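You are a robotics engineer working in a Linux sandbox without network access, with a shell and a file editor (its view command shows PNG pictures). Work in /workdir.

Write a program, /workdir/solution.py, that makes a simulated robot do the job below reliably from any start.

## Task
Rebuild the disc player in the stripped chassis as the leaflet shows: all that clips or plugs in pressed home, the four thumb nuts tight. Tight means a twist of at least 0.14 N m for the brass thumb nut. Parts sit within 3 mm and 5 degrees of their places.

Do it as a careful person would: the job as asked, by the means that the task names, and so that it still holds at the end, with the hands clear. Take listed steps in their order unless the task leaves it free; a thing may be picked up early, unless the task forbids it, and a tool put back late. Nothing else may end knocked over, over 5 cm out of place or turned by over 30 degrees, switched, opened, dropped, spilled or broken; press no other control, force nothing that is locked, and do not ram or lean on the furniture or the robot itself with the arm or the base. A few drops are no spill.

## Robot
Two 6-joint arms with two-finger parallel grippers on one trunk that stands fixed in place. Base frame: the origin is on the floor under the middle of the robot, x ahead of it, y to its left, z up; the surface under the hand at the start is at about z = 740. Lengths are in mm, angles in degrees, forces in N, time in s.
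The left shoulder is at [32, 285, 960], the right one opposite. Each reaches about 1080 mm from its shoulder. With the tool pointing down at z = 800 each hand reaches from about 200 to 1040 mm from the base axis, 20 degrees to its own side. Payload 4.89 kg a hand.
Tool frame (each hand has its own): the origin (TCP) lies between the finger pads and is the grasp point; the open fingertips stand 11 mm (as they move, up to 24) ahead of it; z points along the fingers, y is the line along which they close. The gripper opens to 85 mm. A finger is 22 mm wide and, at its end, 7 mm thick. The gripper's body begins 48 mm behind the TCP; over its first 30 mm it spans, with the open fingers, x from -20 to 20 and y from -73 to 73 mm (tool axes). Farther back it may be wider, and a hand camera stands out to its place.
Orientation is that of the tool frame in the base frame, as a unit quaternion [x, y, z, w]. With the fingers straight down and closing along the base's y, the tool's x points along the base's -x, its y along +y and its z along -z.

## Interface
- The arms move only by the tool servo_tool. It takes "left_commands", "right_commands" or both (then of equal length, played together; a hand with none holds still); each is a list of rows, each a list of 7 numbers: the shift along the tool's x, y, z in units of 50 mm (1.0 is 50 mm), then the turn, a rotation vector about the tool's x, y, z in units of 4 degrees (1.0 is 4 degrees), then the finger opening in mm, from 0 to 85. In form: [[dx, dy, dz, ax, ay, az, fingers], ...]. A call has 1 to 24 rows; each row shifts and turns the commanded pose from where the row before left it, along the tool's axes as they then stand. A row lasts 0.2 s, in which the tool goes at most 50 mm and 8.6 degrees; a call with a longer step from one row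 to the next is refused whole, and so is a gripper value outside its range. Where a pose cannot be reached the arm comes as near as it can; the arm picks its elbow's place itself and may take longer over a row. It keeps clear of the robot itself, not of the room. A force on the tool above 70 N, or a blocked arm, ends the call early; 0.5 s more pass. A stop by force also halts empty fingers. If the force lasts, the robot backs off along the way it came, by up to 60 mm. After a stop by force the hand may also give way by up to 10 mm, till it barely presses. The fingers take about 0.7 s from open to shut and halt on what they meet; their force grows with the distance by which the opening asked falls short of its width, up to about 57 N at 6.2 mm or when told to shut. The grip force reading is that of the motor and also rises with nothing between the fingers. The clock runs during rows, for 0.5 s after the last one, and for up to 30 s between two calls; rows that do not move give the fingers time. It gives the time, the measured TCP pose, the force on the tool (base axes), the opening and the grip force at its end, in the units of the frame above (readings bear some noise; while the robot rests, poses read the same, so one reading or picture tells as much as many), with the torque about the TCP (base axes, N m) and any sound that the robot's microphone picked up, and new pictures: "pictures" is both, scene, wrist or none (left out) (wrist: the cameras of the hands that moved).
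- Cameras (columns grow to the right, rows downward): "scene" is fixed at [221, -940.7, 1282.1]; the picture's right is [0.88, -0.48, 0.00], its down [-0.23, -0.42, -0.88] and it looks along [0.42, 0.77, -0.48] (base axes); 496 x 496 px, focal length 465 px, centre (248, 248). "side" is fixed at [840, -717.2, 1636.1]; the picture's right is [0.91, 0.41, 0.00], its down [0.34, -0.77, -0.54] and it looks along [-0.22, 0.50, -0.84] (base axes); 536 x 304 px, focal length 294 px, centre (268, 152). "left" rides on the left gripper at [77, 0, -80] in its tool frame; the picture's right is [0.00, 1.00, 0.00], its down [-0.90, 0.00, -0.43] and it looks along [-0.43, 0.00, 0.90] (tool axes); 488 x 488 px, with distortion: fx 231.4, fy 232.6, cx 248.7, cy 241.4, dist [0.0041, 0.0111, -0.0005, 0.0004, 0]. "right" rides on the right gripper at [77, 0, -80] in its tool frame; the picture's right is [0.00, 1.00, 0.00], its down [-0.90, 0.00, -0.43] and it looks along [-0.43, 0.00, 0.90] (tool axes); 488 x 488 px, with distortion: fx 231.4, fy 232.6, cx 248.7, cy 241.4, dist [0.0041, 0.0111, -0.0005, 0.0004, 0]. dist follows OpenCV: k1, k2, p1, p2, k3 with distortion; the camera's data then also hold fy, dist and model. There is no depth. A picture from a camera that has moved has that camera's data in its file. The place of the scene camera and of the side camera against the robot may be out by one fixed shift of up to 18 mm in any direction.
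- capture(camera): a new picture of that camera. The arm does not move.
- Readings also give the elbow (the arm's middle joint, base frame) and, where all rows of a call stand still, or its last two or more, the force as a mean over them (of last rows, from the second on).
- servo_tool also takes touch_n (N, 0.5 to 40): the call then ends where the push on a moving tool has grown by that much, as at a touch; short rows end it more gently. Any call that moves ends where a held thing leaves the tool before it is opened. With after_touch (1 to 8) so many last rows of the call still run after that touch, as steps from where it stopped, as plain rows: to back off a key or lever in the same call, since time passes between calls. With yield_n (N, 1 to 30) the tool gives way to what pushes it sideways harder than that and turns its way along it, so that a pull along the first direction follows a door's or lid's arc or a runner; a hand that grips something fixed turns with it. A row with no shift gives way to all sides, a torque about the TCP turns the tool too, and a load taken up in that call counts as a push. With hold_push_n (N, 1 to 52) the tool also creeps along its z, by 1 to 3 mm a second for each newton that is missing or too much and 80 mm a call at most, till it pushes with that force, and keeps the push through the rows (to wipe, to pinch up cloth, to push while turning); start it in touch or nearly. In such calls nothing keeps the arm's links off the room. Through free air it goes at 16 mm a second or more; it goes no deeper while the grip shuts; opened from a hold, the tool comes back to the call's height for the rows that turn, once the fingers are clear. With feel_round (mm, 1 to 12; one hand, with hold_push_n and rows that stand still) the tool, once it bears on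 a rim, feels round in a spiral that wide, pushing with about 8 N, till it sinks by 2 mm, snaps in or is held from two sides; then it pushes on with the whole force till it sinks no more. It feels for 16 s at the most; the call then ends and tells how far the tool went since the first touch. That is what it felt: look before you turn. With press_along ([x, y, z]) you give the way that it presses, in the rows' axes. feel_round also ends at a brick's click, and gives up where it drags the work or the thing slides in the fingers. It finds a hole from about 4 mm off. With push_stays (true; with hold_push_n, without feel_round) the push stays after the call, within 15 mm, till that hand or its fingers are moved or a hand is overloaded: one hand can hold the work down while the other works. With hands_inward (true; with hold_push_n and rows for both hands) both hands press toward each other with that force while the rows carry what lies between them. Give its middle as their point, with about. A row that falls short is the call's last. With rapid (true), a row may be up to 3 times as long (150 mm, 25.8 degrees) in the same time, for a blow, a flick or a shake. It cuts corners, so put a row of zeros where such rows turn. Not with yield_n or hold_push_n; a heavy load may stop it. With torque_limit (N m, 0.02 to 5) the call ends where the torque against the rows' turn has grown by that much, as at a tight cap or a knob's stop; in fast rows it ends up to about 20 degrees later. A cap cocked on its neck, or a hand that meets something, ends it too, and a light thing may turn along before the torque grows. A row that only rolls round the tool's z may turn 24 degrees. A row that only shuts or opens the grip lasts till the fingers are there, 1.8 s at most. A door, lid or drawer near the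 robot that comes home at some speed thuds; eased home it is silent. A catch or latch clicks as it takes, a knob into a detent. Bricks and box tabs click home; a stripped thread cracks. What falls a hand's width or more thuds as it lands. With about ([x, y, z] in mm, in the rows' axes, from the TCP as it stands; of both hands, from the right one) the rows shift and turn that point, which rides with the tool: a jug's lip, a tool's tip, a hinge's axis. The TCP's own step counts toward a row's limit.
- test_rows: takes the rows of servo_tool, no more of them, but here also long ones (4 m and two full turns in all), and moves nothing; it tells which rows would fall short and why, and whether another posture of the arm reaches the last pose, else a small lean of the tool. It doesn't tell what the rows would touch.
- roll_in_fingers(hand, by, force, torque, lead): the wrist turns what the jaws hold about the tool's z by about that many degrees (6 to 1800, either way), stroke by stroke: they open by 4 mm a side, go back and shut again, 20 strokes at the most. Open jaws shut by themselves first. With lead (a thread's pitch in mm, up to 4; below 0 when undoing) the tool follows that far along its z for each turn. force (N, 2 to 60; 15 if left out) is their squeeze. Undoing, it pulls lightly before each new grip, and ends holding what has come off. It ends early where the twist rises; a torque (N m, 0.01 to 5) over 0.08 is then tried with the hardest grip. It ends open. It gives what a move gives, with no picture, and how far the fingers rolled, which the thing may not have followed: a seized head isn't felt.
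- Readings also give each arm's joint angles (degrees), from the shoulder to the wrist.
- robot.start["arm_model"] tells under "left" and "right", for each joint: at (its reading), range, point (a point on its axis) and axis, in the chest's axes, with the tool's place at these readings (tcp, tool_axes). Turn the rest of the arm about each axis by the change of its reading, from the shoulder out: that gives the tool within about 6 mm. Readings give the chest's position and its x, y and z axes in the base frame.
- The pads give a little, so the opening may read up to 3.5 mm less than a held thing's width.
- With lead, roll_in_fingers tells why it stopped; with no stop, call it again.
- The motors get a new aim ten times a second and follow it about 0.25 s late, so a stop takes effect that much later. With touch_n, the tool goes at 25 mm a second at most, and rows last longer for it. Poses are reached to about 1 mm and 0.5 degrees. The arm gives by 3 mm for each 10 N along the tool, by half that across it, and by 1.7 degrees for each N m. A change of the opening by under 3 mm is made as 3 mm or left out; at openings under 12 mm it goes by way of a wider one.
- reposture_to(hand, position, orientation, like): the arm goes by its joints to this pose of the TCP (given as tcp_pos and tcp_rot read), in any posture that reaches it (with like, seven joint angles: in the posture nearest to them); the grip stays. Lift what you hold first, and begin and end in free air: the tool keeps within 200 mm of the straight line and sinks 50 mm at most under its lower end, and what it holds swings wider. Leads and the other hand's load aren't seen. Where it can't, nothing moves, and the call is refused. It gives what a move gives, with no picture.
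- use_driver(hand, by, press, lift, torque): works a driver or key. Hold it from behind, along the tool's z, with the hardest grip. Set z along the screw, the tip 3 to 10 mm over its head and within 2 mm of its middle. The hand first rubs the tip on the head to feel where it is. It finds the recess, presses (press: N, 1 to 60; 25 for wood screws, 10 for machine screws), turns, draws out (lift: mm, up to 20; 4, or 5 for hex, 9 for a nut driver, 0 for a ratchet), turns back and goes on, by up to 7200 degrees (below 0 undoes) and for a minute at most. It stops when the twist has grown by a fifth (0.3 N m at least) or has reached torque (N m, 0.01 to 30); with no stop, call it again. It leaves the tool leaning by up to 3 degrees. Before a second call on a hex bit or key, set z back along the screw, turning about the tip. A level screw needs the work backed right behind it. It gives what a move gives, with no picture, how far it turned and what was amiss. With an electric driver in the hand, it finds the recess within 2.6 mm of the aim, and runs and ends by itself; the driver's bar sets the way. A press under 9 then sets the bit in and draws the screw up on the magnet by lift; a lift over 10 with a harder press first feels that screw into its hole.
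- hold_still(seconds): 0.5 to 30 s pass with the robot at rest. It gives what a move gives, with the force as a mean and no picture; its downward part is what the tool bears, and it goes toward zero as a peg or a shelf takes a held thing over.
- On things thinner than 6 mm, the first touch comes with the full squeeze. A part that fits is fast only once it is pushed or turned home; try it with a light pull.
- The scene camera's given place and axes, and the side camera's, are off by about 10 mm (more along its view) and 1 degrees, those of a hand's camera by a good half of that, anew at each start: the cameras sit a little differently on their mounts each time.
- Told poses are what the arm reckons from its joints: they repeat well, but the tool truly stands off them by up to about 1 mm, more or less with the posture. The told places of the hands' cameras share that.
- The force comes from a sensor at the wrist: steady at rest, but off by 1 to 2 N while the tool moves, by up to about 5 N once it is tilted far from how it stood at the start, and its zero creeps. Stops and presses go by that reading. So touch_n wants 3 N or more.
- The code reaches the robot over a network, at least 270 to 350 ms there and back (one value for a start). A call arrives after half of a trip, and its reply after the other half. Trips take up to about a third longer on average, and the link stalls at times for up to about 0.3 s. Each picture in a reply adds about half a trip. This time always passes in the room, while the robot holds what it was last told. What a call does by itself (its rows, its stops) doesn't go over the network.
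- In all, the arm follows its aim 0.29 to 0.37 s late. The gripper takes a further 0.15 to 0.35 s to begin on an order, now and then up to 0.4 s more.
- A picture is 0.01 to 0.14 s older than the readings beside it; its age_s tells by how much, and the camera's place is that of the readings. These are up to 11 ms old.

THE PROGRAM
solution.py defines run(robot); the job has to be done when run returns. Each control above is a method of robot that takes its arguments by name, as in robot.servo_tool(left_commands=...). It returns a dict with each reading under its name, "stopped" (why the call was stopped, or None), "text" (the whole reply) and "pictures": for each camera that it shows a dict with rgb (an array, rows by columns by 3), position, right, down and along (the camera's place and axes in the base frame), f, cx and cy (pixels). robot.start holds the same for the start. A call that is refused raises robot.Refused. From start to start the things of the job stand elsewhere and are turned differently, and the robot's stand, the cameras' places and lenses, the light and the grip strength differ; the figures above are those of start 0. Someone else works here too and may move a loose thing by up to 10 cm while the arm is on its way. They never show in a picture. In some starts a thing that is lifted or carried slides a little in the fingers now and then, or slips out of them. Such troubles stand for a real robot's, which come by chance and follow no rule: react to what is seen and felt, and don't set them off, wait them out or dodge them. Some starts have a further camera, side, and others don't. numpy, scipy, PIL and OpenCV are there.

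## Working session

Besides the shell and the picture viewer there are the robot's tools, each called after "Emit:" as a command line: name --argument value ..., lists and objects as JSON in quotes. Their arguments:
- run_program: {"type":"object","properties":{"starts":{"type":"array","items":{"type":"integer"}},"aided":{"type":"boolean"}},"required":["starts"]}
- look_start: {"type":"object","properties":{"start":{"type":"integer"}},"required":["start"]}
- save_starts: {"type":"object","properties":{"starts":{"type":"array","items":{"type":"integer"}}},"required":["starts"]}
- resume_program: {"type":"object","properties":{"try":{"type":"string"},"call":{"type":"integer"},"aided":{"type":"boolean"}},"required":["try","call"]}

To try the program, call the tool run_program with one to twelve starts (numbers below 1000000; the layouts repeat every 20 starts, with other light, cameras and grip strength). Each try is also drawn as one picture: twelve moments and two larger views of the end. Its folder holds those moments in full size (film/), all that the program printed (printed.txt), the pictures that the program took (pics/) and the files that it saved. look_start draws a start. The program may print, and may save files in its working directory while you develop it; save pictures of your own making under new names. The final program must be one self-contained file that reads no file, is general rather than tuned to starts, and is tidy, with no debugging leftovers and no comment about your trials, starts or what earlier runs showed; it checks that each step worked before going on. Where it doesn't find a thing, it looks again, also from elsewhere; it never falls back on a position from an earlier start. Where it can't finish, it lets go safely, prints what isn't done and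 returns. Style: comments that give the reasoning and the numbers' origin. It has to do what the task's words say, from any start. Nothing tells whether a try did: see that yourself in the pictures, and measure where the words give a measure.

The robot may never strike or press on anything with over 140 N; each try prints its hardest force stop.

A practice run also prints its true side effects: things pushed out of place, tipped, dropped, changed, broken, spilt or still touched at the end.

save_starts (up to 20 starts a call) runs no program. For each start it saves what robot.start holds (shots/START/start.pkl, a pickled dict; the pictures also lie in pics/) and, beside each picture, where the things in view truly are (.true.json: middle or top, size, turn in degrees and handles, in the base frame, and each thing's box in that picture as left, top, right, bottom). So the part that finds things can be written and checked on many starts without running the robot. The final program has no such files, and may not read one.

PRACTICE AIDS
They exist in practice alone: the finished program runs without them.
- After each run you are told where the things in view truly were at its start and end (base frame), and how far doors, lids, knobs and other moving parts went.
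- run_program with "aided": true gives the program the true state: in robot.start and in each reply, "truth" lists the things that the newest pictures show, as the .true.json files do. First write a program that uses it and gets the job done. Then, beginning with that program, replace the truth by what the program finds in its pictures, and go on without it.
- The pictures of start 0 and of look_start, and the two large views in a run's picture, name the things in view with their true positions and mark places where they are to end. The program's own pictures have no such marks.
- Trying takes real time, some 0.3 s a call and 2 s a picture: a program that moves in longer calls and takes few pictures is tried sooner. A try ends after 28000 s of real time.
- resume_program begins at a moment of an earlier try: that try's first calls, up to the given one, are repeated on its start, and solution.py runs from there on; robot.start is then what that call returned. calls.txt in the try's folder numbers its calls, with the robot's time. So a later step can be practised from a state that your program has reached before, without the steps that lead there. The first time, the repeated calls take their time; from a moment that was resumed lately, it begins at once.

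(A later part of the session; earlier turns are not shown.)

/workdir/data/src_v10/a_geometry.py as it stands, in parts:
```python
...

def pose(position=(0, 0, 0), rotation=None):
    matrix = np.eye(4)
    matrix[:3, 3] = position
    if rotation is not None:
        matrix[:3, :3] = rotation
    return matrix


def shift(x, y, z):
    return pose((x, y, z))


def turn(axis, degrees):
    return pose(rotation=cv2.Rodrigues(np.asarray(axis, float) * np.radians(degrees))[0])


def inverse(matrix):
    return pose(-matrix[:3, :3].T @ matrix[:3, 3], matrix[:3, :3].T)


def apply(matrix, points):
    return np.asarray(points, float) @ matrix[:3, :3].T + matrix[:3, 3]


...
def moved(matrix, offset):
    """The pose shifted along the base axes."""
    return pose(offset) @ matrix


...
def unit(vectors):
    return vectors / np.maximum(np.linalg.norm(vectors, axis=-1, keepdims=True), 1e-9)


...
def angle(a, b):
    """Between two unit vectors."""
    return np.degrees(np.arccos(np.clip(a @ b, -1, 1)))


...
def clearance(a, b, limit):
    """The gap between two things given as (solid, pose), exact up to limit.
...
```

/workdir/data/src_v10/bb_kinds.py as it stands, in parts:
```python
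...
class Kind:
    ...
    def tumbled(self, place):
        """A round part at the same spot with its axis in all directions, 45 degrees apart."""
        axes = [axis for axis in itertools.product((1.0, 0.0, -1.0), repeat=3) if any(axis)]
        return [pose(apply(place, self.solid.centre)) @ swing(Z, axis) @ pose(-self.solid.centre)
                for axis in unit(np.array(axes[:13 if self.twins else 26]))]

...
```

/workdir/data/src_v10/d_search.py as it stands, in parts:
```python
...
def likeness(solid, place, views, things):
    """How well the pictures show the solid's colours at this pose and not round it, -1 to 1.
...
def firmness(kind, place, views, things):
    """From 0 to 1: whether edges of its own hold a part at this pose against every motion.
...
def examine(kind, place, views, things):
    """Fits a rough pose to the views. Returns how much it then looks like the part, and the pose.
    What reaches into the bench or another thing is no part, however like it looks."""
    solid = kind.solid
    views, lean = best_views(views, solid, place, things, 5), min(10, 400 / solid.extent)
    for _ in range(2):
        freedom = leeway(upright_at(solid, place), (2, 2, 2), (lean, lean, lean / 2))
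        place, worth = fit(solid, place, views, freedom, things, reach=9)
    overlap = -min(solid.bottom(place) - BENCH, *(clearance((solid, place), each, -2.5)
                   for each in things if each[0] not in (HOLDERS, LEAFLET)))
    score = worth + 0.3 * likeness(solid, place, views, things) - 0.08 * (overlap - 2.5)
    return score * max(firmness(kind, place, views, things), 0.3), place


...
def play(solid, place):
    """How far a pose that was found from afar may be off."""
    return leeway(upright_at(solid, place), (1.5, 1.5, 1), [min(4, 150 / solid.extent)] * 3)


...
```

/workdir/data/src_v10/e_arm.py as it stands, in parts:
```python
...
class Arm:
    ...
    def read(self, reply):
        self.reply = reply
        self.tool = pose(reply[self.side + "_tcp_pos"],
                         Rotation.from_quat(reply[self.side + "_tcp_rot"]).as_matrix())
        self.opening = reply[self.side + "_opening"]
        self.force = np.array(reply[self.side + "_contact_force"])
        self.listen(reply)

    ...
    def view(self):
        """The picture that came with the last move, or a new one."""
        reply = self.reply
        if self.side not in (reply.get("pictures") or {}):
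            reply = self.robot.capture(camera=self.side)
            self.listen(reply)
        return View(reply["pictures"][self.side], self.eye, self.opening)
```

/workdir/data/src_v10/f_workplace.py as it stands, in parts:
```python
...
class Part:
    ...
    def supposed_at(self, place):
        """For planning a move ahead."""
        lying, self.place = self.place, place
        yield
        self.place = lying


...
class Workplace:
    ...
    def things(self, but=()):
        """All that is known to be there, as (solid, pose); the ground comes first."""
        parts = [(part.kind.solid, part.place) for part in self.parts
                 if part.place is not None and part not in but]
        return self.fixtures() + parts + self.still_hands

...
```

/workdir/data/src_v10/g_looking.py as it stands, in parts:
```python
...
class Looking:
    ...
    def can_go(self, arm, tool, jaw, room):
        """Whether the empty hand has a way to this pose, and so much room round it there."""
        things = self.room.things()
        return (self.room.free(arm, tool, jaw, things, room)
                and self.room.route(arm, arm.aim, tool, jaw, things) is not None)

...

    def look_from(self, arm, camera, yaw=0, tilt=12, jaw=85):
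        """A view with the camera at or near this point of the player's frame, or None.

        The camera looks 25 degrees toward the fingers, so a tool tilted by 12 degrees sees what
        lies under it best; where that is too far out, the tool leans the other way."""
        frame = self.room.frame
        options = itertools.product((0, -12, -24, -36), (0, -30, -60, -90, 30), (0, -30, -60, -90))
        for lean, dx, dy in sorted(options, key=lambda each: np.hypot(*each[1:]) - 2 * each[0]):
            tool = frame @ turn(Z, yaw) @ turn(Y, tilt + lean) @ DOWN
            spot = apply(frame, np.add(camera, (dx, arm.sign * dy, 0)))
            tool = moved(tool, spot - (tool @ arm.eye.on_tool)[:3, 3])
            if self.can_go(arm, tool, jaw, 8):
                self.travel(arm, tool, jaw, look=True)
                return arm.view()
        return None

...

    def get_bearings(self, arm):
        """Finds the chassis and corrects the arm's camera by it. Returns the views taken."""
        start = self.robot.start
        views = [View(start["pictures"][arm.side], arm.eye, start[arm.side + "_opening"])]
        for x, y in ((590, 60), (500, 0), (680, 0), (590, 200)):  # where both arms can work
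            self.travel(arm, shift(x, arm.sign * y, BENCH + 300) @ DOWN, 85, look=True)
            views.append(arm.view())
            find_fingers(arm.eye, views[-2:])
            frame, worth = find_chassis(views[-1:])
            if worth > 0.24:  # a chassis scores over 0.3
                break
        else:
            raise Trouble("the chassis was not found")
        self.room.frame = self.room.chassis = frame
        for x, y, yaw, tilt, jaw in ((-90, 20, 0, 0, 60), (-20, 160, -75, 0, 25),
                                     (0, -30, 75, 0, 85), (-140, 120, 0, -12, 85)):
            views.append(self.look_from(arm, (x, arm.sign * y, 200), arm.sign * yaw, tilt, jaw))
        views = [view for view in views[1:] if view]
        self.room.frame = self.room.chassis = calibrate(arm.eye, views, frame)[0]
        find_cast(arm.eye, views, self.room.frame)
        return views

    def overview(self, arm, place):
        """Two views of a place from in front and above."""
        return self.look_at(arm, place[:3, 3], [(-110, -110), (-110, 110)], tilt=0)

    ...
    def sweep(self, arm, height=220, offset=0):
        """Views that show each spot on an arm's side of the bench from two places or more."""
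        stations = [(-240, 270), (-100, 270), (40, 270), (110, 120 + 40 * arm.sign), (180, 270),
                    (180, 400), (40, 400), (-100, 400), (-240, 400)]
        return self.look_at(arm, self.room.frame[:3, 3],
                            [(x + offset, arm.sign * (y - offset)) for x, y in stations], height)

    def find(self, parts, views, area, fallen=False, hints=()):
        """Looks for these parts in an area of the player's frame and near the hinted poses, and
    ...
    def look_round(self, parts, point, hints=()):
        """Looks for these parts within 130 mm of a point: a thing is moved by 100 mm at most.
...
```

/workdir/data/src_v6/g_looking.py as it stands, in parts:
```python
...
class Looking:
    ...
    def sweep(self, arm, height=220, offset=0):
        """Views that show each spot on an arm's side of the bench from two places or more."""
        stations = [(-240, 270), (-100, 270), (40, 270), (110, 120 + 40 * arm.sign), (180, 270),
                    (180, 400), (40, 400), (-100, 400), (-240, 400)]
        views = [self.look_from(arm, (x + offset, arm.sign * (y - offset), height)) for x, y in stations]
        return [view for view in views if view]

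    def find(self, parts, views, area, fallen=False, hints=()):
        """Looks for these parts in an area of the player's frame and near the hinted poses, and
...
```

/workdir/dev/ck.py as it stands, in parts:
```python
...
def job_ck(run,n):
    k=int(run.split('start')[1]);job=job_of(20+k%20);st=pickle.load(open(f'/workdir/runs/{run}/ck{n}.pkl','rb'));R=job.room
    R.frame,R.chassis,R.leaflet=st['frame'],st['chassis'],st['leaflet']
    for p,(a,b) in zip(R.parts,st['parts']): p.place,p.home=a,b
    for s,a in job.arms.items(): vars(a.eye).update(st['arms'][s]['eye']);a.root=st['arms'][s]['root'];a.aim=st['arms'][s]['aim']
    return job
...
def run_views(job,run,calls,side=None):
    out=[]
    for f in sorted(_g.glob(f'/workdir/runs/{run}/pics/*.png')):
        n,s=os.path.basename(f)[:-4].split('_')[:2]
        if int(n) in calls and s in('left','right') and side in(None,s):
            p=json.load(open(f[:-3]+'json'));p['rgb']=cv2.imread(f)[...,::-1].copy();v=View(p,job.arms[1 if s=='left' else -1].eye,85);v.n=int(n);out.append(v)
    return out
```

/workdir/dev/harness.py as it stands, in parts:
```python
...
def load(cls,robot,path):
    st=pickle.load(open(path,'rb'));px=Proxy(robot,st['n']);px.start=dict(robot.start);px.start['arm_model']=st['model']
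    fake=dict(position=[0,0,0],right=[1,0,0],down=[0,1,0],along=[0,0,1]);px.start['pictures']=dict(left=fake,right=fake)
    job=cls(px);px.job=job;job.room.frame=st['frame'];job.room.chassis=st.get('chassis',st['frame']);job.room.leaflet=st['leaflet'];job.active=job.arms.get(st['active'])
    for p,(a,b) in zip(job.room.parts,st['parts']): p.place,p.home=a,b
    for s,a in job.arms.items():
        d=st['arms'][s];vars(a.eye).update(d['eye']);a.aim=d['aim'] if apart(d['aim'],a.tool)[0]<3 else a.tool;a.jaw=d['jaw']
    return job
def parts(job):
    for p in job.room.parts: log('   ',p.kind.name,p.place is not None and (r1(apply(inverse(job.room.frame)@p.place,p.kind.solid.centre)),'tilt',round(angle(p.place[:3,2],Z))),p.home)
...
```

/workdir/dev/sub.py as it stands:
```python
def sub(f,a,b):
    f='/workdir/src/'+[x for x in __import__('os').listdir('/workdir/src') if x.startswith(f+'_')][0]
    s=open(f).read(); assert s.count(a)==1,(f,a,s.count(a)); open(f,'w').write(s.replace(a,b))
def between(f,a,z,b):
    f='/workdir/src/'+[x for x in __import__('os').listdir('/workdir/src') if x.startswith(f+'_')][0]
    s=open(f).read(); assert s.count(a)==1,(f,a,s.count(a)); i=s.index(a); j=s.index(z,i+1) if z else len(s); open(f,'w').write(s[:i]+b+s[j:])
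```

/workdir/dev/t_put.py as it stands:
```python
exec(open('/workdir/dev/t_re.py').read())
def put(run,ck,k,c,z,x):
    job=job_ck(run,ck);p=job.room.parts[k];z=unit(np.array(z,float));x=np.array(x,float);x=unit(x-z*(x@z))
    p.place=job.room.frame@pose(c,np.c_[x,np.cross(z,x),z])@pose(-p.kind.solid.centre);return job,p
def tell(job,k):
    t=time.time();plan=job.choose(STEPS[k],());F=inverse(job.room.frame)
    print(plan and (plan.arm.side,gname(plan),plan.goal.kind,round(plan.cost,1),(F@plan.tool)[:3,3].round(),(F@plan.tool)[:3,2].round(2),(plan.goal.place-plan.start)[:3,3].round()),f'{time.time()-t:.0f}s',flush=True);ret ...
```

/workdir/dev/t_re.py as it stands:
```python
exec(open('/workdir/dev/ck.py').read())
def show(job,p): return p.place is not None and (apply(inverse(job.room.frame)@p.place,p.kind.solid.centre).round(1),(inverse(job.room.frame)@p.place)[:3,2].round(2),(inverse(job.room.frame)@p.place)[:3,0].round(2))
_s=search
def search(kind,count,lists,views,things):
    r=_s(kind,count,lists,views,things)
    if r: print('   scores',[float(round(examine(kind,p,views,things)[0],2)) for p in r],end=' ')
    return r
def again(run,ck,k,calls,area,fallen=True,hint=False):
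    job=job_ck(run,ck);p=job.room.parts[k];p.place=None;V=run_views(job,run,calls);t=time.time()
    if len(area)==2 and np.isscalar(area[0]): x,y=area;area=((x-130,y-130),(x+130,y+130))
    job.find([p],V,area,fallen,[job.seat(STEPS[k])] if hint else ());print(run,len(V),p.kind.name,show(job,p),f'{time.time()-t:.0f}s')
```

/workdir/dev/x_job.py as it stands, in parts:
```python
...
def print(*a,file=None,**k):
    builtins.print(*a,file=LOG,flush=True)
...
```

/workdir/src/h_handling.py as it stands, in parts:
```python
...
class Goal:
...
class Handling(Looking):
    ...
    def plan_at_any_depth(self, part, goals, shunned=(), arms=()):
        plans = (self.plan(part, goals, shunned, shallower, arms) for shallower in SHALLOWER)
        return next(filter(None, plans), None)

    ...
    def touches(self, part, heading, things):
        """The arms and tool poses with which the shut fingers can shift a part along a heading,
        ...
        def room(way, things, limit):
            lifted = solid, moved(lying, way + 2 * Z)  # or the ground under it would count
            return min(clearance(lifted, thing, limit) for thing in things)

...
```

```bash
cd /workdir && cat dev/ck.py | head -40; cat > /tmp/t13.py <<'E'
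exec(open('/workdir/dev/t_put.py').read())
run='057_start158'
job,p=put('044_start158',619,17,(138.2,38.6,15.1),(-0.9,0,-0.42),(-0.42,0,0.9));true=p.place
fs=sorted(_g.glob(f'/workdir/runs/{run}/pics/*.json'))
F=inverse(job.room.frame)
for f in fs:
    d=json.load(open(f))
    if 'position' in d and 'scene' not in f: print(os.path.basename(f)[:5],apply(F,d['position']).round().astype(int).tolist(),end='; ')
E
python3 /tmp/t13.py
```

```text
import sys;A=sys.argv[1:];sys.argv=sys.argv[:1]
exec(open('/workdir/dev/t_plan.py').read())
def job_ck(run,n):
    k=int(run.split('start')[1]);job=job_of(20+k%20);st=pickle.load(open(f'/workdir/runs/{run}/ck{n}.pkl','rb'));R=job.room
    R.frame,R.chassis,R.leaflet=st['frame'],st['chassis'],st['leaflet']
    for p,(a,b) in zip(R.parts,st['parts']): p.place,p.home=a,b
    for s,a in job.arms.items(): vars(a.eye).update(st['arms'][s]['eye']);a.root=st['arms'][s]['root'];a.aim=st['arms'][s]['aim']
    return job
import json
def run_views(job,run,calls,side=None):
    out=[]
    for f in sorted(_g.glob(f'/workdir/runs/{run}/pics/*.png')):
        n,s=os.path.basename(f)[:-4].split('_')[:2]
        if int(n) in calls and s in('left','right') and side in(None,s):
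            p=json.load(open(f[:-3]+'json'));p['rgb']=cv2.imread(f)[...,::-1].copy();v=View(p,job.arms[1 if s=='left' else -1].eye,85);v.n=int(n);out.append(v)
    return out
685_l [-302, 357, 334]; 686_r [-304, -307, 334]; 687_l [21, -22, 331]; 688_l [21, 97, 331]; 689_l [230, 139, 333]; 690_l [-203, 234, 161]; 691_l [-62, 234, 162]; 692_l [77, 234, 160]; 693_l [146, 123, 160]; 694_l [156, 234, 161]; 695_l [217, 364, 160]; 696_l [77, 364, 160]; 697_l [-63, 364, 161]; 698_l [-203, 364, 161]; 700_r [-199, -234, 170]; 701_r [-59, -234, 171]; 702_r [81, -233, 169]; 703_r [150, -42, 170]; 704_r [161, -233, 169]; 705_r [222, -363, 168]; 706_r [81, -363, 169]; 707_r [-59, -364, 169]; 708_r [-199, -364, 170]; 711_l [13, 69, 331]; 712_l [13, 189, 330]; 713_l [221, 231, 332]; 714_l [192, 26, 333]; 716_r [17, -148, 339]; 717_r [16, -29, 339]; 718_r [190, 13, 344]; 719_r [221, -191, 341]; 721_l [-117, 30, 331]; 722_l [-117, 149, 331]; 723_l [87, 191, 330]; 724_l [89, -13, 331]; 726_r [-113, -150, 340]; 727_r [-113, -31, 340]; 728_r [91, 13, 341]; 729_r [92, -191, 339]; 732_l [-308, -59, 331]; 733_l [-308, 59, 331]; 734_l [-103, 102, 331]; 735_l [-104, -103, 331]; 736_l [-203, 235, 251]; 737_l [-63, 235, 251]; 738_l [77, 234, 251]; 739_l [146, 124, 250]; 740_l [219, 233, 252]; 741_l [216, 364, 250]; 742_l [77, 364, 251]; 743_l [-63, 364, 251]; 744_l [-203, 365, 251]; 746_r [-198, -235, 259]; 747_r [-58, -235, 259]; 748_r [81, -234, 259]; 749_r [151, -43, 260]; 750_r [222, -234, 259]; 751_r [222, -363, 259]; 752_r [82, -364, 259]; 753_r [-58, -364, 259]; 754_r [-198, -365, 259]; 756_l [12, 69, 330]; 758_l [12, 189, 331]; 759_l [220, 232, 331]; 760_l [191, 27, 333]; 762_r [17, -148, 339]; 763_r [17, -29, 339]; 764_r [190, 13, 344]; 765_r [222, -191, 341]; 767_l [-118, 30, 331]; 768_l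 [-117, 149, 332]; 769_l [87, 191, 331]; 770_l [89, -13, 331]; 772_r [-111, -150, 339]; 773_r [-112, -31, 340]; 774_r [92, 13, 341]; 775_r [92, -192, 339]; 778_l [-308, -58, 331]; 779_l [-308, 60, 330]; 780_l [-103, 102, 331]; 781_l [-105, -103, 330]; 784_l [-302, 357, 333]; 785_r [-304, -307, 334]; 
```

```bash
cd /workdir && cat > /tmp/t13.py <<'E'
exec(open('/workdir/dev/t_put.py').read())
run='057_start158'
job,p=put('044_start158',619,17,(138.2,38.6,15.1),(-0.9,0,-0.42),(-0.42,0,0.9));true=p.place;F=inverse(job.room.frame);kind=p.kind
sets=[([687,688,689],(138,-35)),([711,712,713,714],(130,130)),([716,717,718,719],(130,-90))]
_c=candidates
def candidates(kind,rests,relief,stances,count):
    r=_c(kind,rests,relief,stances,count)
    print('  cand',[[(apply(F@q,PANEL.centre).round().astype(int).tolist(),(F@q)[:3,2].round(1).tolist()) for q in s[:2]] for s in r[:2]])
    return r
for calls,(x,y) in sets:
    p.place=None;V=run_views(job,run,calls);things=[e for e in job.room.things() if e[0] not in (GROUND,FURNITURE)]
    s,q=examine(kind,true,V,things);print('true score',round(s,2),'firm',round(firmness(kind,q,V,things),2),'like',round(likeness(PANEL,q,V,things),2),'w',round(fit(PANEL,q,V,play(PANEL,q)/10,things,4)[1],2),apply(F@q,PANEL.centre).round(1),(F@q)[:3,2].round(2))
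    job.find([p],V,((x-130,y-130),(x+130,y+130)),True);print(show(job,p))
E
python3 /tmp/t13.py; python3 -c "
import cv2,numpy as np
cv2.imwrite('/workdir/view/a.png',np.hstack([cv2.imread(f'/workdir/runs/057_start158/pics/{n}_left.png') for n in (711,713,714)]))"
```

```text
true score 0.14 firm 0.07 like -0.07 w 0.47 [134.3  42.1  19.9] [-0.92 -0.01 -0.4 ]
  cand [[([144, 29, 5], [-1.0, -0.0, 0.0]), ([200, -45, 23], [0.0, -0.0, 1.0])], [([198, -83, 23], [0.0, -0.0, 1.0]), ([200, -67, 23], [0.0, -0.0, 1.0])]]
  cand [[([80, -47, 82], [0.0, -0.0, 1.0]), ([78, -9, 94], [0.0, -0.1, 1.0])], [([80, 63, 82], [0.0, -0.0, 1.0]), ([82, 21, 85], [0.0, -0.1, 1.0])]]
  cand [[([88, 19, 36], [0.7, -0.0, 0.7]), ([84, -21, 40], [0.7, -0.0, 0.7])], [([80, -97, 48], [0.7, -0.0, 0.7]), ([118, -47, 25], [-0.7, -0.0, 0.7])]]
False
true score 0.43 firm 1 like -0.4 w 0.55 [135.3  39.6  12.8] [-0.92 -0.02 -0.38]
  cand [[([202, 192, 23], [0.0, -0.0, 1.0])], [([186, 62, 23], [0.0, -0.0, 1.0]), ([212, 58, 23], [0.0, -0.0, 1.0])]]
  cand [[([94, 58, 63], [0.0, -0.0, 1.0]), ([88, 40, 75], [0.0, 0.1, 1.0])], [([88, 166, 75], [0.0, -0.1, 1.0]), ([94, 122, 63], [0.0, -0.0, 1.0])]]
  cand [[([86, 56, 40], [0.7, -0.0, 0.7]), ([126, 62, 22], [-0.7, -0.0, 0.7])], [([86, 170, 37], [0.7, -0.0, 0.7]), ([86, 122, 48], [0.7, -0.0, 0.7])]]
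False
true score 0.77 firm 1 like 0.48 w 0.63 [137.7  39.4  16. ] [-0.92 -0.03 -0.39]
  cand [[([144, -2, 5], [-1.0, -0.0, 0.0]), ([200, 26, 23], [0.0, -0.0, 1.0])], [([184, -132, 23], [0.0, -0.0, 1.0]), ([208, -112, 23], [0.0, -0.0, 1.0])]]
  cand [[([80, -34, 75], [0.0, -0.1, 1.0]), ([78, -26, 85], [0.0, -0.1, 1.0])], [([78, -144, 82], [0.0, -0.0, 1.0]), ([84, -92, 73], [0.0, -0.0, 1.0])]]
  cand [[([84, -34, 43], [0.7, -0.0, 0.7]), ([84, -48, 40], [0.7, -0.0, 0.7])], [([84, -162, 39], [0.7, -0.0, 0.7]), ([118, -114, 27], [-0.7, -0.0, 0.7])]]
False
```

View /workdir/view/a.png

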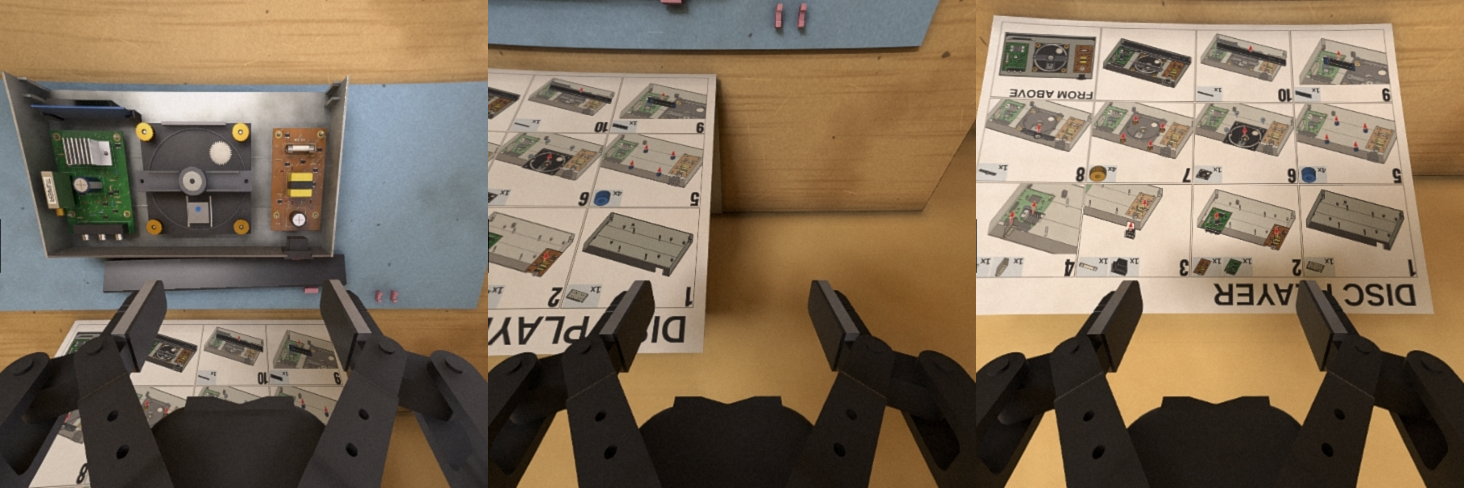

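```bash
cd /workdir && python3 - <<'E'
exec(open('dev/sub.py').read())
sub('d','''    solid = kind.solid
    for start in kind.tumbled(place) if kind.spin is Z else ():
        score, place = max''','''    solid, starts = kind.solid, kind.tumbled(place) if kind.spin is Z else ()
    if solid is PANEL:  # its long edges fit as well when it is shifted along them
        starts = [place @ shift(0, y, 0) for y in range(-60, 61, 12)]
    for start in starts:
        score, place = max''')
E
sed -i "s/^    print('  cand'.*//" /tmp/t13.py; (time python3 /tmp/t13.py) 2>&1 | grep -v "^$\|user\|sys" & python3 dev/t_fell.py front 044_start15{0,1,3,4,5,7,8,9} 044_start16{0,1} > /tmp/fell.txt 2>&1; wait; cut -c1-250 /tmp/fell.txt;  grep -A8 "DROP front" runs/044_start1{5[01345789],6[01]}/log.txt | grep "TRUTH\|look_round" | cut -c1-140
```

```text
true score 0.14 firm 0.07 like -0.07 w 0.47 [134.3  42.1  19.9] [-0.92 -0.01 -0.4 ]
False
true score 0.43 firm 1 like -0.4 w 0.55 [135.3  39.6  12.8] [-0.92 -0.02 -0.38]
False
true score 0.77 firm 1 like 0.48 w 0.63 [137.7  39.4  16. ] [-0.92 -0.03 -0.39]
   scores [0.77] (array([137.5,  39.2,  15.9]), array([-0.94, -0.03, -0.33]), array([-0.33,  0.  ,  0.94]))
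real	1m49.615s
044_start150 [651, 652, 693] False 43s None 0s
   scores [0.6] 044_start151 [643, 644, 645, 646] (array([39.2,  8. , 83.3]), array([-0.03,  0.  ,  1.  ]), array([ 1.  , -0.  ,  0.03])) 21s ('right', '0', 'seat', np.float64(1.2)) 0s
044_start153 [580, 581, 615] False 65s None 0s
   scores [0.67] 044_start154 [616, 617, 618, 619] (array([69. ,  8.2, 54.8]), array([1.  , 0.01, 0.03]), array([ 0.03,  0.06, -1.  ])) 56s ('left', '8-3', 'hand', np.float64(3.4)) 0s
044_start155 [532, 533, 550, 551] False 24s None 0s
044_start157 [498, 499, 507, 508] False 68s None 0s
044_start158 [627, 628, 629, 630] False 46s None 0s
   scores [0.65, 0.16] 044_start159 [774, 775, 776, 778] (array([160.2,  39.1,  20.8]), array([-0.03, -0.01,  1.  ]), array([1.  , 0.01, 0.03])) 23s ('left', '0', 'seat', np.float64(1.5)) 0s
   scores [0.91] 044_start160 [625, 626, 627, 628] (array([131.2,  20.8,  12.3]), array([-0.89,  0.01, -0.46]), array([-0.46, -0.01,  0.89])) 44s None 6s
   scores [0.63] 044_start161 [615, 616, 617, 618] (array([72.8,  6.1, 54.8]), array([ 1.  , -0.01,  0.05]), array([ 0.05,  0.05, -1.  ])) 31s ('left', '8-3', 'hand', np.float64(3.3)) 0s
runs/044_start150/log.txt-   look_round ['[67.7,26.6,74.4] z[-0.0,-0.0,1.0] x[1.0,-0.0,0.0]']
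runs/044_start150/log.txt-TRUTH ['[68.0,25.6,74.4]']
runs/044_start151/log.txt-   look_round ['[38.6,6.8,82.8] z[0.0,-0.0,1.0] x[1.0,-0.0,-0.0]']
runs/044_start151/log.txt-TRUTH ['[39.2,6.7,83.1]']
runs/044_start153/log.txt-   look_round ['[31.4,0.7,64.6] z[-0.0,0.1,1.0] x[1.0,-0.0,0.0]']
runs/044_start153/log.txt-TRUTH ['[30.7,0.7,66.2]']
runs/044_start154/log.txt-   look_round ['[68.8,7.8,54.6] z[1.0,0.0,0.0] x[0.0,0.1,-1.0]']
runs/044_start154/log.txt-TRUTH ['[69.1,7.9,56.1]']
runs/044_start155/log.txt-   look_round [False]
runs/044_start155/log.txt-TRUTH ['[34.0,28.5,67.7]']
runs/044_start157/log.txt-   look_round ['[27.8,49.5,67.7] z[0.0,-0.1,1.0] x[-1.0,0.0,0.0]']
runs/044_start157/log.txt-TRUTH ['[28.0,29.2,65.9]']
runs/044_start158/log.txt-   look_round [False]
runs/044_start158/log.txt-TRUTH ['[138.2,38.6,15.1]']
runs/044_start159/log.txt-   look_round ['[157.9,40.6,23.3] z[-0.0,0.0,1.0] x[1.0,-0.0,0.0]']
runs/044_start159/log.txt-TRUTH ['[157.4,38.7,22.4]']
runs/044_start160/log.txt-   look_round ['[140.0,25.2,-0.7] z[-1.0,0.0,-0.0] x[-0.0,-0.0,1.0]']
runs/044_start160/log.txt-TRUTH ['[131.2,20.6,12.4]']
runs/044_start161/log.txt-   look_round ['[72.7,5.4,54.9] z[1.0,-0.0,0.1] x[0.1,0.1,-1.0]']
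runs/044_start161/log.txt-TRUTH ['[72.4,4.7,55.4]']
```

```bash
cd /workdir && python3 - <<'E'
exec(open('dev/sub.py').read())
between('g','    def look_from(','    def get_bearings','''    def look_from(self, arm, camera, yaw=0, tilt=12, jaw=85, showing=()):
        """A view with the camera at or near this point of the player's frame, or None. It has to
        be showing the given points; the picture reaches 46 degrees from its middle.

        The camera looks 25 degrees toward the fingers, so a tool tilted by 12 degrees sees what
        lies under it best; where that is too far out, the tool leans the other way."""
        frame = self.room.frame
        options = itertools.product((0, -12, -24, -36), range(0, -151, -30), (0, -30, -60, -90, 30))
        for lean, dx, dy in sorted(options, key=lambda each: np.hypot(*each[1:]) - 2 * each[0]):
            tool = frame @ turn(Z, yaw) @ turn(Y, tilt + lean) @ DOWN
            spot, eye = apply(frame, np.add(camera, (dx, arm.sign * dy, 0))), tool @ arm.eye.on_tool
            tool = moved(tool, spot - eye[:3, 3])
            if (all(angle(point - spot, eye[:3, 2]) < 42 for point in showing)
                    and self.can_go(arm, tool, jaw, 8)):
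                self.travel(arm, tool, jaw, look=True)
                return arm.view()
        return None

    def look_at(self, arm, point, offsets, height=200, tilt=12):
        """Views of a point from a height over the mat, at these level offsets from it."""
        x, y, _ = apply(inverse(self.room.frame), point)
        below = apply(self.room.frame, [(x, y, 0)])
        views = [self.look_from(arm, (x + dx, y + dy, height), tilt=tilt, showing=below)
                 for dx, dy in offsets]
        return [view for view in views if view]

''')
sub('g','''        return self.look_at(arm, self.room.frame[:3, 3],
                            [(x + offset, arm.sign * (y - offset)) for x, y in stations], height)
''','''        views = [self.look_from(arm, (x + offset, arm.sign * (y - offset), height))
                 for x, y in stations]
        return [view for view in views if view]
''')
E
grep -n "def angle" -A3 src/a_geometry.py; python3 dev/lint.py
cat > /tmp/t14.py <<'E'
exec(open('/workdir/dev/t_put.py').read())
for run,ck in (('044_start158',619),('044_start150',484)):
  job=job_ck(run,ck);F=inverse(job.room.frame);print(job.room.frame[:3,3].round())
  def travel(arm,tool,*a,**k): arm.aim=tool;e=F@tool@arm.eye.on_tool;print(e[:3,3].round().astype(int).tolist(),round(angle(e[:3,2],-Z)),end='; ')
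  job.travel=travel;Arm.view=lambda s:1;job.find=lambda *a:print()
  for k,pt in ((17,(130,130,0)),(17,(157,40,0)),(17,(130,-90,0)),(16,(180,-400,0)),(16,(220,380,0)),(16,(150,100,0))):
    p=job.room.parts[k];old=p.place;p.place=None;t=time.time();print(pt,end=': ');job.look_round([p],apply(job.room.frame,pt));p.place=old
  for a in job.arms.values(): print('ov',end=' ');job.overview(a,job.room.frame@HOLDER_OF[PANEL]);print()
E
python3 /tmp/t14.py; SRC=data/src_v10 python3 /tmp/t14.py
```

```text
93:def angle(a, b):
94-    """Between two unit vectors."""
95-    return np.degrees(np.arccos(np.clip(a @ b, -1, 1)))
96-
unused in_the_chassis {'relief'}
unused askew {'relief'}
[627. -25. 748.]
(130, 130, 0): [11, 71, 340] 14; [11, 190, 340] 14; [215, 232, 340] 38; [185, 28, 340] 50; 
(157, 40, 0): [38, -20, 340] 14; [38, 99, 340] 14; [212, 172, 340] 38; [152, -32, 340] 50; 
(130, -90, 0): [11, -150, 340] 13; [11, -31, 340] 13; [185, 12, 340] 49; [215, -192, 340] 37; 
(180, -400, 0): [110, -435, 200] 13; [110, -365, 200] 13; [230, -340, 200] 25; [230, -460, 200] 25; 
(220, 380, 0): [150, 345, 200] 14; [150, 415, 200] 14; [240, 440, 200] 26; [240, 320, 200] 26; 
(150, 100, 0): [80, 65, 200] 14; [80, 135, 200] 14; [170, 160, 200] 14; [170, 70, 200] 26; 
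ov [47, -70, 200] 26; [47, 150, 200] 26; 
ov [47, -70, 200] 25; [47, 150, 200] 25; 
[727. -75. 748.]
(130, 130, 0): [11, 70, 340] 24; [11, 189, 340] 12; [155, 232, 340] 48; [65, 58, 340] 48; 
(157, 40, 0): [8, 10, 340] 36; [38, 99, 340] 24; [122, 142, 340] 48; 
(130, -90, 0): [11, -149, 340] 14; [11, -30, 340] 14; [125, -18, 340] 50; [185, -192, 340] 50; 
(180, -400, 0): [110, -435, 200] 14; [110, -365, 200] 14; [230, -340, 200] 50; [200, -460, 200] 50; 
(220, 380, 0): [150, 345, 200] 24; [150, 415, 200] 24; [210, 440, 200] 48; [210, 320, 200] 48; 
(150, 100, 0): [80, 65, 200] 36; [80, 135, 200] 24; [170, 190, 200] 48; [110, 70, 200] 48; 
ov [17, -40, 200] 36; [47, 150, 200] 24; 
ov [47, -70, 200] 26; [47, 150, 200] 38; 
[627. -25. 748.]
(130, 130, 0): [11, 71, 340] 14; [11, 190, 340] 14; [215, 232, 340] 38; [185, 28, 340] 50; 
(157, 40, 0): [38, -20, 340] 14; [38, 99, 340] 14; [212, 142, 340] 50; 
(130, -90, 0): [11, -150, 340] 13; [11, -31, 340] 13; [185, 12, 340] 49; [215, -192, 340] 37; 
(180, -400, 0): [110, -435, 200] 13; [110, -365, 200] 13; [230, -340, 200] 25; [230, -460, 200] 25; 
(220, 380, 0): [150, 345, 200] 14; [150, 415, 200] 14; [240, 440, 200] 26; [240, 320, 200] 26; 
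(150, 100, 0): [80, 65, 200] 14; [80, 135, 200] 14; [170, 160, 200] 14; [170, 40, 200] 38; 
ov [47, -70, 200] 26; [47, 150, 200] 26; 
ov [47, -70, 200] 25; [47, 150, 200] 25; 
[727. -75. 748.]
(130, 130, 0): [11, 70, 340] 24; [11, 189, 340] 12; [155, 232, 340] 48; 
(157, 40, 0): [8, -20, 340] 48; [38, 99, 340] 24; 
(130, -90, 0): [11, -149, 340] 14; [11, -30, 340] 14; [185, -192, 340] 50; 
(180, -400, 0): [110, -435, 200] 14; [110, -365, 200] 14; [230, -340, 200] 50; [200, -460, 200] 50; 
(220, 380, 0): [150, 345, 200] 24; [150, 415, 200] 24; [210, 440, 200] 48; [210, 320, 200] 48; 
(150, 100, 0): [80, 65, 200] 36; [80, 135, 200] 24; [140, 160, 200] 48; 
ov [47, -70, 200] 60; [47, 150, 200] 24; 
ov [47, -70, 200] 26; [47, 150, 200] 38; 
```

```bash
cd /workdir && python3 - <<'E'
exec(open('dev/sub.py').read())
between('g','    def look_from(','    def get_bearings','''    def look_from(self, arm, camera, yaw=0, tilt=12, jaw=85, target=None):
        """A view with the camera at or near this point of the player's frame, or None. A target
        has to lie well inside the picture, which reaches 46 degrees from its middle.

        The camera looks 25 degrees toward the fingers, so a tool tilted by 12 degrees sees what
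        lies under it best; where that is too far out, the tool leans the other way."""
        frame, nearer = self.room.frame, range(0, -91 if target is None else -181, -30)
        options = itertools.product((0, -12, -24, -36), nearer, (0, -30, -60, -90, 30))
        for lean, dx, dy in sorted(options, key=lambda each: np.hypot(*each[1:]) - 2 * each[0]):
            tool = frame @ turn(Z, yaw) @ turn(Y, tilt + lean) @ DOWN
            spot, eye = apply(frame, np.add(camera, (dx, arm.sign * dy, 0))), tool @ arm.eye.on_tool
            tool = moved(tool, spot - eye[:3, 3])
            shown = target is None or angle(unit(target - spot), eye[:3, 2]) < 43
            if shown and self.can_go(arm, tool, jaw, 8):
                self.travel(arm, tool, jaw, look=True)
                return arm.view()
        return None

    def look_at(self, arm, point, offsets, height=200, tilt=12):
        """Views of the mat under a point, from a height over it and at these level offsets."""
        x, y, _ = apply(inverse(self.room.frame), point)
        target = apply(self.room.frame, (x, y, 0))
        views = [self.look_from(arm, (x + dx, y + dy, height), tilt=tilt, target=target)
                 for dx, dy in offsets]
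        return [view for view in views if view]

''')
E
python3 dev/lint.py; cat >> /tmp/t14.py <<'E'
  for a in job.arms.values():
    for pt in ((-91,0,0),(-74,-116,0)): print('ov',pt,end=' ');job.overview(a,job.room.frame@shift(*pt));print()
    print('ch',end=' ');job.look_at(a, job.room.chassis[:3, 3], [(-60, -60), (-60, 60)], 260);print()
E
time python3 /tmp/t14.py
```

```text
unused in_the_chassis {'relief'}
unused askew {'relief'}
[627. -25. 748.]
(130, 130, 0): [11, 71, 340] 14; [11, 190, 340] 14; [185, 232, 340] 26; [125, 58, 340] 26; 
(157, 40, 0): [38, -20, 340] 14; [38, 99, 340] 14; [182, 172, 340] 26; [92, -62, 340] 38; 
(130, -90, 0): [11, -150, 340] 13; [11, -31, 340] 13; [155, -18, 340] 37; [185, -192, 340] 25; 
(180, -400, 0): [110, -435, 200] 13; [110, -365, 200] 13; [230, -340, 200] 25; [230, -460, 200] 25; 
(220, 380, 0): [150, 345, 200] 14; [150, 415, 200] 14; [240, 440, 200] 26; [240, 320, 200] 26; 
(150, 100, 0): [80, 65, 200] 14; [80, 135, 200] 14; [170, 160, 200] 14; [170, 70, 200] 26; 
ov [47, -70, 200] 26; [47, 150, 200] 26; 
ov [47, -70, 200] 25; [47, 150, 200] 25; 
ov (-91, 0, 0) [-201, -110, 200] 26; [-201, 110, 200] 26; 
ov (-74, -116, 0) [-184, -226, 200] 26; [-184, -6, 200] 26; 
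ch [-61, -61, 260] 14; [-61, 59, 260] 14; 
ov (-91, 0, 0) [-201, -110, 200] 25; [-201, 110, 200] 25; 
ov (-74, -116, 0) [-184, -226, 200] 25; [-184, -6, 200] 25; 
ch [-61, -61, 260] 13; [-61, 59, 260] 13; 
[727. -75. 748.]
(130, 130, 0): [11, 70, 340] 24; [11, 189, 340] 12; [125, 232, 340] 36; [65, 58, 340] 48; 
(157, 40, 0): [8, 10, 340] 36; [38, 99, 340] 24; [92, 172, 340] 36; 
(130, -90, 0): [11, -149, 340] 14; [11, -30, 340] 14; [95, -18, 340] 38; [125, -192, 340] 38; 
(180, -400, 0): [110, -435, 200] 14; [110, -365, 200] 14; [170, -340, 200] 38; [170, -460, 200] 38; 
(220, 380, 0): [150, 345, 200] 24; [150, 415, 200] 24; [180, 440, 200] 36; [180, 320, 200] 36; 
(150, 100, 0): [80, 65, 200] 36; [80, 135, 200] 24; [140, 190, 200] 36; [110, 70, 200] 48; 
ov [17, -40, 200] 36; [47, 150, 200] 24; 
ov [47, -70, 200] 26; [47, 150, 200] 38; 
ov (-91, 0, 0) [-201, -110, 200] 24; [-201, 110, 200] 24; 
ov (-74, -116, 0) [-184, -226, 200] 36; [-184, -6, 200] 24; 
ch [-59, -60, 260] 24; [-59, 60, 260] 12; 
ov (-91, 0, 0) [-201, -110, 200] 26; [-201, 110, 200] 26; 
ov (-74, -116, 0) [-184, -226, 200] 26; [-184, -6, 200] 26; 
ch [-59, -60, 260] 14; [-59, 60, 260] 14; 
real	0m1.334s
user	0m1.446s
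sys	0m0.048s
```

```bash
cd /workdir && cat > /tmp/t15.py <<'E'
exec(open('/workdir/dev/t_put.py').read())
job,p=put('044_start160',547,17,(131.2,20.8,12.3),(-0.89,0.01,-0.46),(-0.46,-0.01,0.89))
solid,lying,things=PANEL,p.place,job.room.things(but=[p])
def room(way,things,limit):
    lifted = solid, moved(lying, way + 2 * Z);return [round(float(clearance(lifted, t, limit)),1) for t in things[:5]]
print([NAMES.get(id(t[0])) for t in things[:5]] if 'NAMES' in globals() else '',room(0,things,0))
for d in (90,270):
    h=turn(Z,d)[:3,0];print(d,[room(h*l,things,0) for l in (6,30,70,120)],len(list(itertools.islice(job.touches(p,h,things),5))))
    for l in (30,70,120):
        g=Goal(moved(lying,h*l),0,'shove')
        with p.supposed_at(g.place): print(l,bool(job.plan_at_any_depth(p,[g])))
print('here',bool(job.plan_at_any_depth(p,[Goal(lying,0,'shove')])))
E
python3 /tmp/t15.py; grep -n "def things" -A10 src/f_workplace.py
```

```text
 [-3.1, 0.0, 0.0, 0.0, 0.0]
90 [[-3.1, 0.0, 0.0, 0.0, 0.0], [-3.1, 0.0, 0.0, 0.0, 0.0], [-3.1, 0.0, 0.0, 0.0, 0.0], [-3.1, 0.0, 0.0, 0.0, 0.0]] 5
30 False
70 False
120 False
270 [[-3.1, 0.0, 0.0, 0.0, 0.0], [-3.0, 0.0, 0.0, 0.0, 0.0], [-3.0, 0.0, 0.0, 0.0, 0.0], [-3.0, 0.0, 0.0, 0.0, 0.0]] 5
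30 False
70 False
120 False
here False
65:    def things(self, but=()):
66-        """All that is known to be there, as (solid, pose); the ground comes first."""
67-        parts = [(part.kind.solid, part.place) for part in self.parts
68-                 if part.place is not None and part not in but]
69-        return self.fixtures() + parts + self.still_hands
70-
71-    def free_spot(self, side, but, rank=0):
72-        """The point on one half of the mat that has the most room round it; with a rank, the
73-        next best ones that lie elsewhere."""
74-        grid = itertools.product(range(-70, 161, 15), range(240, 391, 15))
75-        spots = apply(self.frame, [(x, side * y, 12) for x, y in grid])
```

```bash
cd /workdir && echo "[765,14,763]" > dev/at.txt
```

```text
(no output)
```

Emit:
resume_program --try "044_start158" --call 619 --aided true

```text
start 158: the program ran to its end; ended at 3154 s after 110 calls; force stops 0; side effects: none; picture: runs/059_start158/film.png
truly, at the start (base frame, mm): stripped player chassis middle [627.0, -25.0, 777.0], turned -90.0 degrees; mains switch block middle [846.0, 357.0, 759.0], turned -48.0 degrees; blue rubber damper middle [449.0, 173.0, 746.0], turned 16.0 degrees; blue rubber damper middle [458.0, 367.0, 746.0], turned 30.0 degrees; blue rubber damper middle [636.0, 406.0, 754.0], turned 125.0 degrees; blue rubber damper middle [693.0, 423.0, 749.0], turned 173.0 degrees; black disc drive middle [597.0, 260.0, 764.0], turned -90.0 degrees; blue display board middle [816.0, -419.0, 753.0], turned 125.0 degrees; black front panel middle [784.0, 15.0, 771.0], turned -90.0 degrees; brown mains board middle [734.0, 265.0, 762.0], turned 0.0 degrees; green decoder board middle [547.0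, -277.0, 762.0], turned 83.0 degrees; white ceramic fuse middle [680.0, 401.0, 751.0], turned 177.0 degrees; finned cooler middle [708.0, -390.0, 758.0], turned -150.0 degrees; tuner module middle [642.0, -374.0, 754.0], turned -146.0 degrees; brass thumb nut middle [558.0, -402.0, 754.0], turned -127.0 degrees; brass thumb nut middle [661.0, -477.0, 749.0], turned -175.0 degrees
truly, at the end (base frame, mm): stripped player chassis middle [624.0, -26.0, 777.0], turned -89.0 degrees; mains switch block middle [715.0, 113.0, 791.0], turned -89.0 degrees; blue rubber damper middle [576.0, 38.0, 769.0], turned -12.0 degrees; black disc drive middle [632.0, -17.0, 791.0], turned -89.0 degrees; blue display board middle [551.0, -142.0, 781.0], turned -89.0 degrees; black front panel middle [750.0, 81.0, 753.0], turned -87.0 degrees; brown mains board middle [631.0, 112.0, 785.0], turned -89.0 degrees; green decoder board middle [641.0, -154.0, 785.0], turned -89.0 degrees; white ceramic fuse middle [591.0, 112.0, 782.0], turned 91.0 degrees; finned cooler middle [600.0, -152.0, 786.0], turned -90.0 degrees; tuner module middle [649.0, -184.0, 790.0], turned -89.0 degrees; brass thumb nut middle [577.0, -74.0, 788.0], turned 21.0 degrees; brass thumb nut middle [576.0, 38.0, 788.0], turned -71.0 degrees; brass thumb nut middle [689.0, -73.0, 788.0], turned 145.0 degrees; brass thumb nut middle [688.0, 39.0, 788.0], turned -156.0 degrees; grey clamp bridge middle [632.0, -17.0, 806.0], turned -89.0 degrees
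left 1 ['front panel']
```

```bash
cd /workdir; grep -v "^    fit" runs/059_start158/log.txt | grep -v "^  File\|^    " | cut -c1-150 | head -70; tail -2 runs/059_start158/log.txt
```

```text
START 2476.2 [400.6, 330.7, 1000.4] [400.2, -331.9, 1001.2]
RESUME ('/workdir/runs/050_start158/ck619.pkl', 16, 18)
  623 t2482 l 14r j85  @ [78.6,-22.6,235.3] F [0.5,-0.7,-0.3] M [0.11,0.13,-0.01] o 84.7 0.0 
   look_round [False]
CHECKPOINT 626 step 17 front panel real 51 cpu 41
PLAN front panel None
   look_along [False]
PLAN front panel None
   look_along [False]
PLAN front panel None
   look_round [False]
PLAN front panel None
   look_round ['[137.5,39.0,15.5] z[-0.9,-0.0,-0.4] x[-0.4,0.0,0.9]']
   DRAG [0.0,120.0,0.0]
PLAN front panel 4.0 right open 0 grip None -> shove from [137.5,39.0,15.5] z[-0.9,-0.0,-0.4] x[-0.4,0.0,0.9]
   seen True [137.6,39.0,15.0] z[-0.9,-0.0,-0.4] x[-0.4,0.0,0.9] truth-belief [0.6,-0.4,0.1]
  662 t2734 r 2r j0  @ [135.5,-155.8,51.8] F [-1.0,-0.3,-0.4] M [0.06,-0.12,0.03] o 0.0 35.0 
  663 t2737 r 6r j0 {'touch_n': 3} @ [136.5,-156.2,40.0] F [-0.3,-0.4,-0.3] M [0.07,-0.05,0.02] o 0.0 35.9 
  664 t2742 r 24r j0 {'touch_n': 8} @ [135.9,-115.7,40.6] F [-0.5,-2.6,0.4] M [0.02,0.0,0.04] o 0.0 35.3 r23 TOUCH
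  667 t2752 l 14r j85  @ [99.5,-1.2,233.8] F [0.9,-0.9,-0.1] M [0.13,0.19,0.01] o 84.7 0.0 
   look_round ['[125.6,67.5,11.8] z[-1.0,-0.1,-0.2] x[-0.2,0.0,1.0]']
   DRAG [0.0,70.0,0.0]
PLAN front panel 3.3 left open 0 grip None -> shove from [125.6,67.5,11.8] z[-1.0,-0.1,-0.2] x[-0.2,0.0,1.0]
   seen True [125.5,67.5,8.0] z[-1.0,-0.1,-0.2] x[-0.2,0.0,1.0] truth-belief [-0.3,0.1,4.1]
  677 t2807 l 2r j0  @ [123.7,-125.9,45.5] F [0.6,-0.5,-0.6] M [0.06,0.09,0.02] o 0.0 39.7 
  678 t2810 l 7r j0 {'touch_n': 3} @ [123.5,-125.5,33.8] F [0.5,-1.0,-0.3] M [0.11,0.08,0.0] o 0.0 40.4 
  679 t2815 l 24r j0 {'touch_n': 8} @ [124.2,-80.7,34.0] F [0.2,-1.6,0.0] M [0.16,0.07,0.01] o 0.0 40.3 
  680 t2819 l 12r j0 {'touch_n': 8} @ [124.7,-58.0,34.1] F [0.7,-2.4,1.9] M [0.11,0.07,0.0] o 0.0 40.3 
  682 t2823 l 8r j85  @ [89.9,40.6,234.4] F [0.8,-1.6,-0.6] M [0.22,0.16,-0.02] o 84.7 0.0 
   look_round ['[123.5,105.6,5.1] z[-1.0,-0.0,-0.2] x[-0.2,-0.0,1.0]']
   DRAG None
PLAN front panel None
   look_round ['[123.5,105.4,4.7] z[-1.0,-0.1,-0.2] x[-0.2,-0.0,1.0]']
   DRAG None
PLAN front panel None
   look_round [False]
PLAN front panel None
   look_round [False]
PLAN front panel None
   look_round [False]
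PLAN front panel None
   look_along ['[123.3,108.6,11.3] z[-1.0,-0.0,-0.0] x[-0.0,-0.0,1.0]']
PLAN front panel 6.1 left open 54 grip 4 -> hand from [123.3,108.6,11.3] z[-1.0,-0.0,-0.0] x[-0.0,-0.0,1.0]
front panel: it is not where it was
  719 t3099 l 7r j85 {'touch_n': 20} @ [114.5,196.6,120.1] F [0.8,0.2,-0.7] M [-0.04,0.11,0.03] o 84.7 0.2 
   look_round ['[123.9,105.8,4.0] z[-1.0,-0.1,0.0] x[0.0,-0.0,1.0]']
   DRAG [-26.0,15.0,0.0]
PLAN front panel 2.7 left open 0 grip None -> shove from [123.9,105.8,4.0] z[-1.0,-0.1,0.0] x[0.0,-0.0,1.0]
GAVE UP Traceback (most recent call last):
<run_path>.Stuck: dev time cap

CHECKPOINT 726 end real 932 cpu 513
TRUE {'blue display board': '[-1.0,1.3,0.0]', 'black front panel': '[218.8,104.8,-33.0]'} unseen []
RESULT ['front panel']
TRUE {'blue display board': '[-1.0,1.3,0.0]', 'black front panel': '[218.8,104.8,-33.0]'} unseen []
RESULT ['front panel']
```

```bash
cd /workdir && grep -n "def settled" -A22 src/bb_kinds.py; grep -n "def clearance" -A16 src/*.py
```

```text
90:    def settled(self, place, mat):
91-        """The pose laid flat on the nearest surface, or None if it is too far from that."""
92-        ups = [place[:3, :3] @ rest[2, :3] for rest, _ in (*self.rests, *self.falls)]
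93-        if self.spin is not None:
94-            axis = place[:3, :3] @ self.spin
95-            ups = [np.sign(axis[2]) * axis] * (self.spin is Z) + [unit(Z - axis * axis[2])]
96-        up = max(ups, key=lambda each: each[2])
97-        middle = pose(apply(place, self.solid.centre))
98-        flat = middle @ swing(up, Z) @ inverse(middle) @ place
99-        drop = min(np.add(self.bases + DECKS, mat - self.solid.bottom(flat)), key=abs)
100-        return moved(flat, drop * Z) if angle(up, Z) < 10 and abs(drop) < 3 else None
101-
102-    def apart(self, a, b):
103-        middle = pose(self.solid.centre)
104-        return apart(self.nearest(a, b) @ middle, b @ middle)
105-
106-
107-ALL_ROUND = [turn(Z, degrees)[:3, 0] for degrees in range(0, 180, 15)]
108-HALF_TURN = turn(Z, 180)
109-UPRIGHT, ON_A_SIDE = [(LEVEL, 360)], [(turn(X, 90), 360), (turn(X, -90), 360)]
110-# A part that lies on its side is taken with the fingers at 45 degrees, a corner of each pad
111-# 1 mm over the ground: when the part stands up, they lean as far the other way. Fingers that
112-# lean by 20 degrees (0.36) suit a part that leans, or lies close by a wall.
src/a_geometry.py:249:def clearance(a, b, limit):
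src/a_geometry.py-250-    """The gap between two things given as (solid, pose), exact up to limit.
src/a_geometry.py-251-
src/a_geometry.py-252-    The nearest points of two such solids lie on a crease of one of them."""
src/a_geometry.py-253-    if (np.linalg.norm(apply(a[1], a[0].centre) - apply(b[1], b[0].centre))
src/a_geometry.py-254-            > a[0].extent + b[0].extent + limit):
src/a_geometry.py-255-        return limit
src/a_geometry.py-256-    for (one, here), (other, there) in ((a, b), (b, a)):
src/a_geometry.py-257-        if one.extent < 400:  # the furniture's long creases would only cost time
src/a_geometry.py-258-            limit = other.least_distance(apply(inverse(there) @ here, one.creases(3)[0]), limit)
src/a_geometry.py-259-    return limit
```

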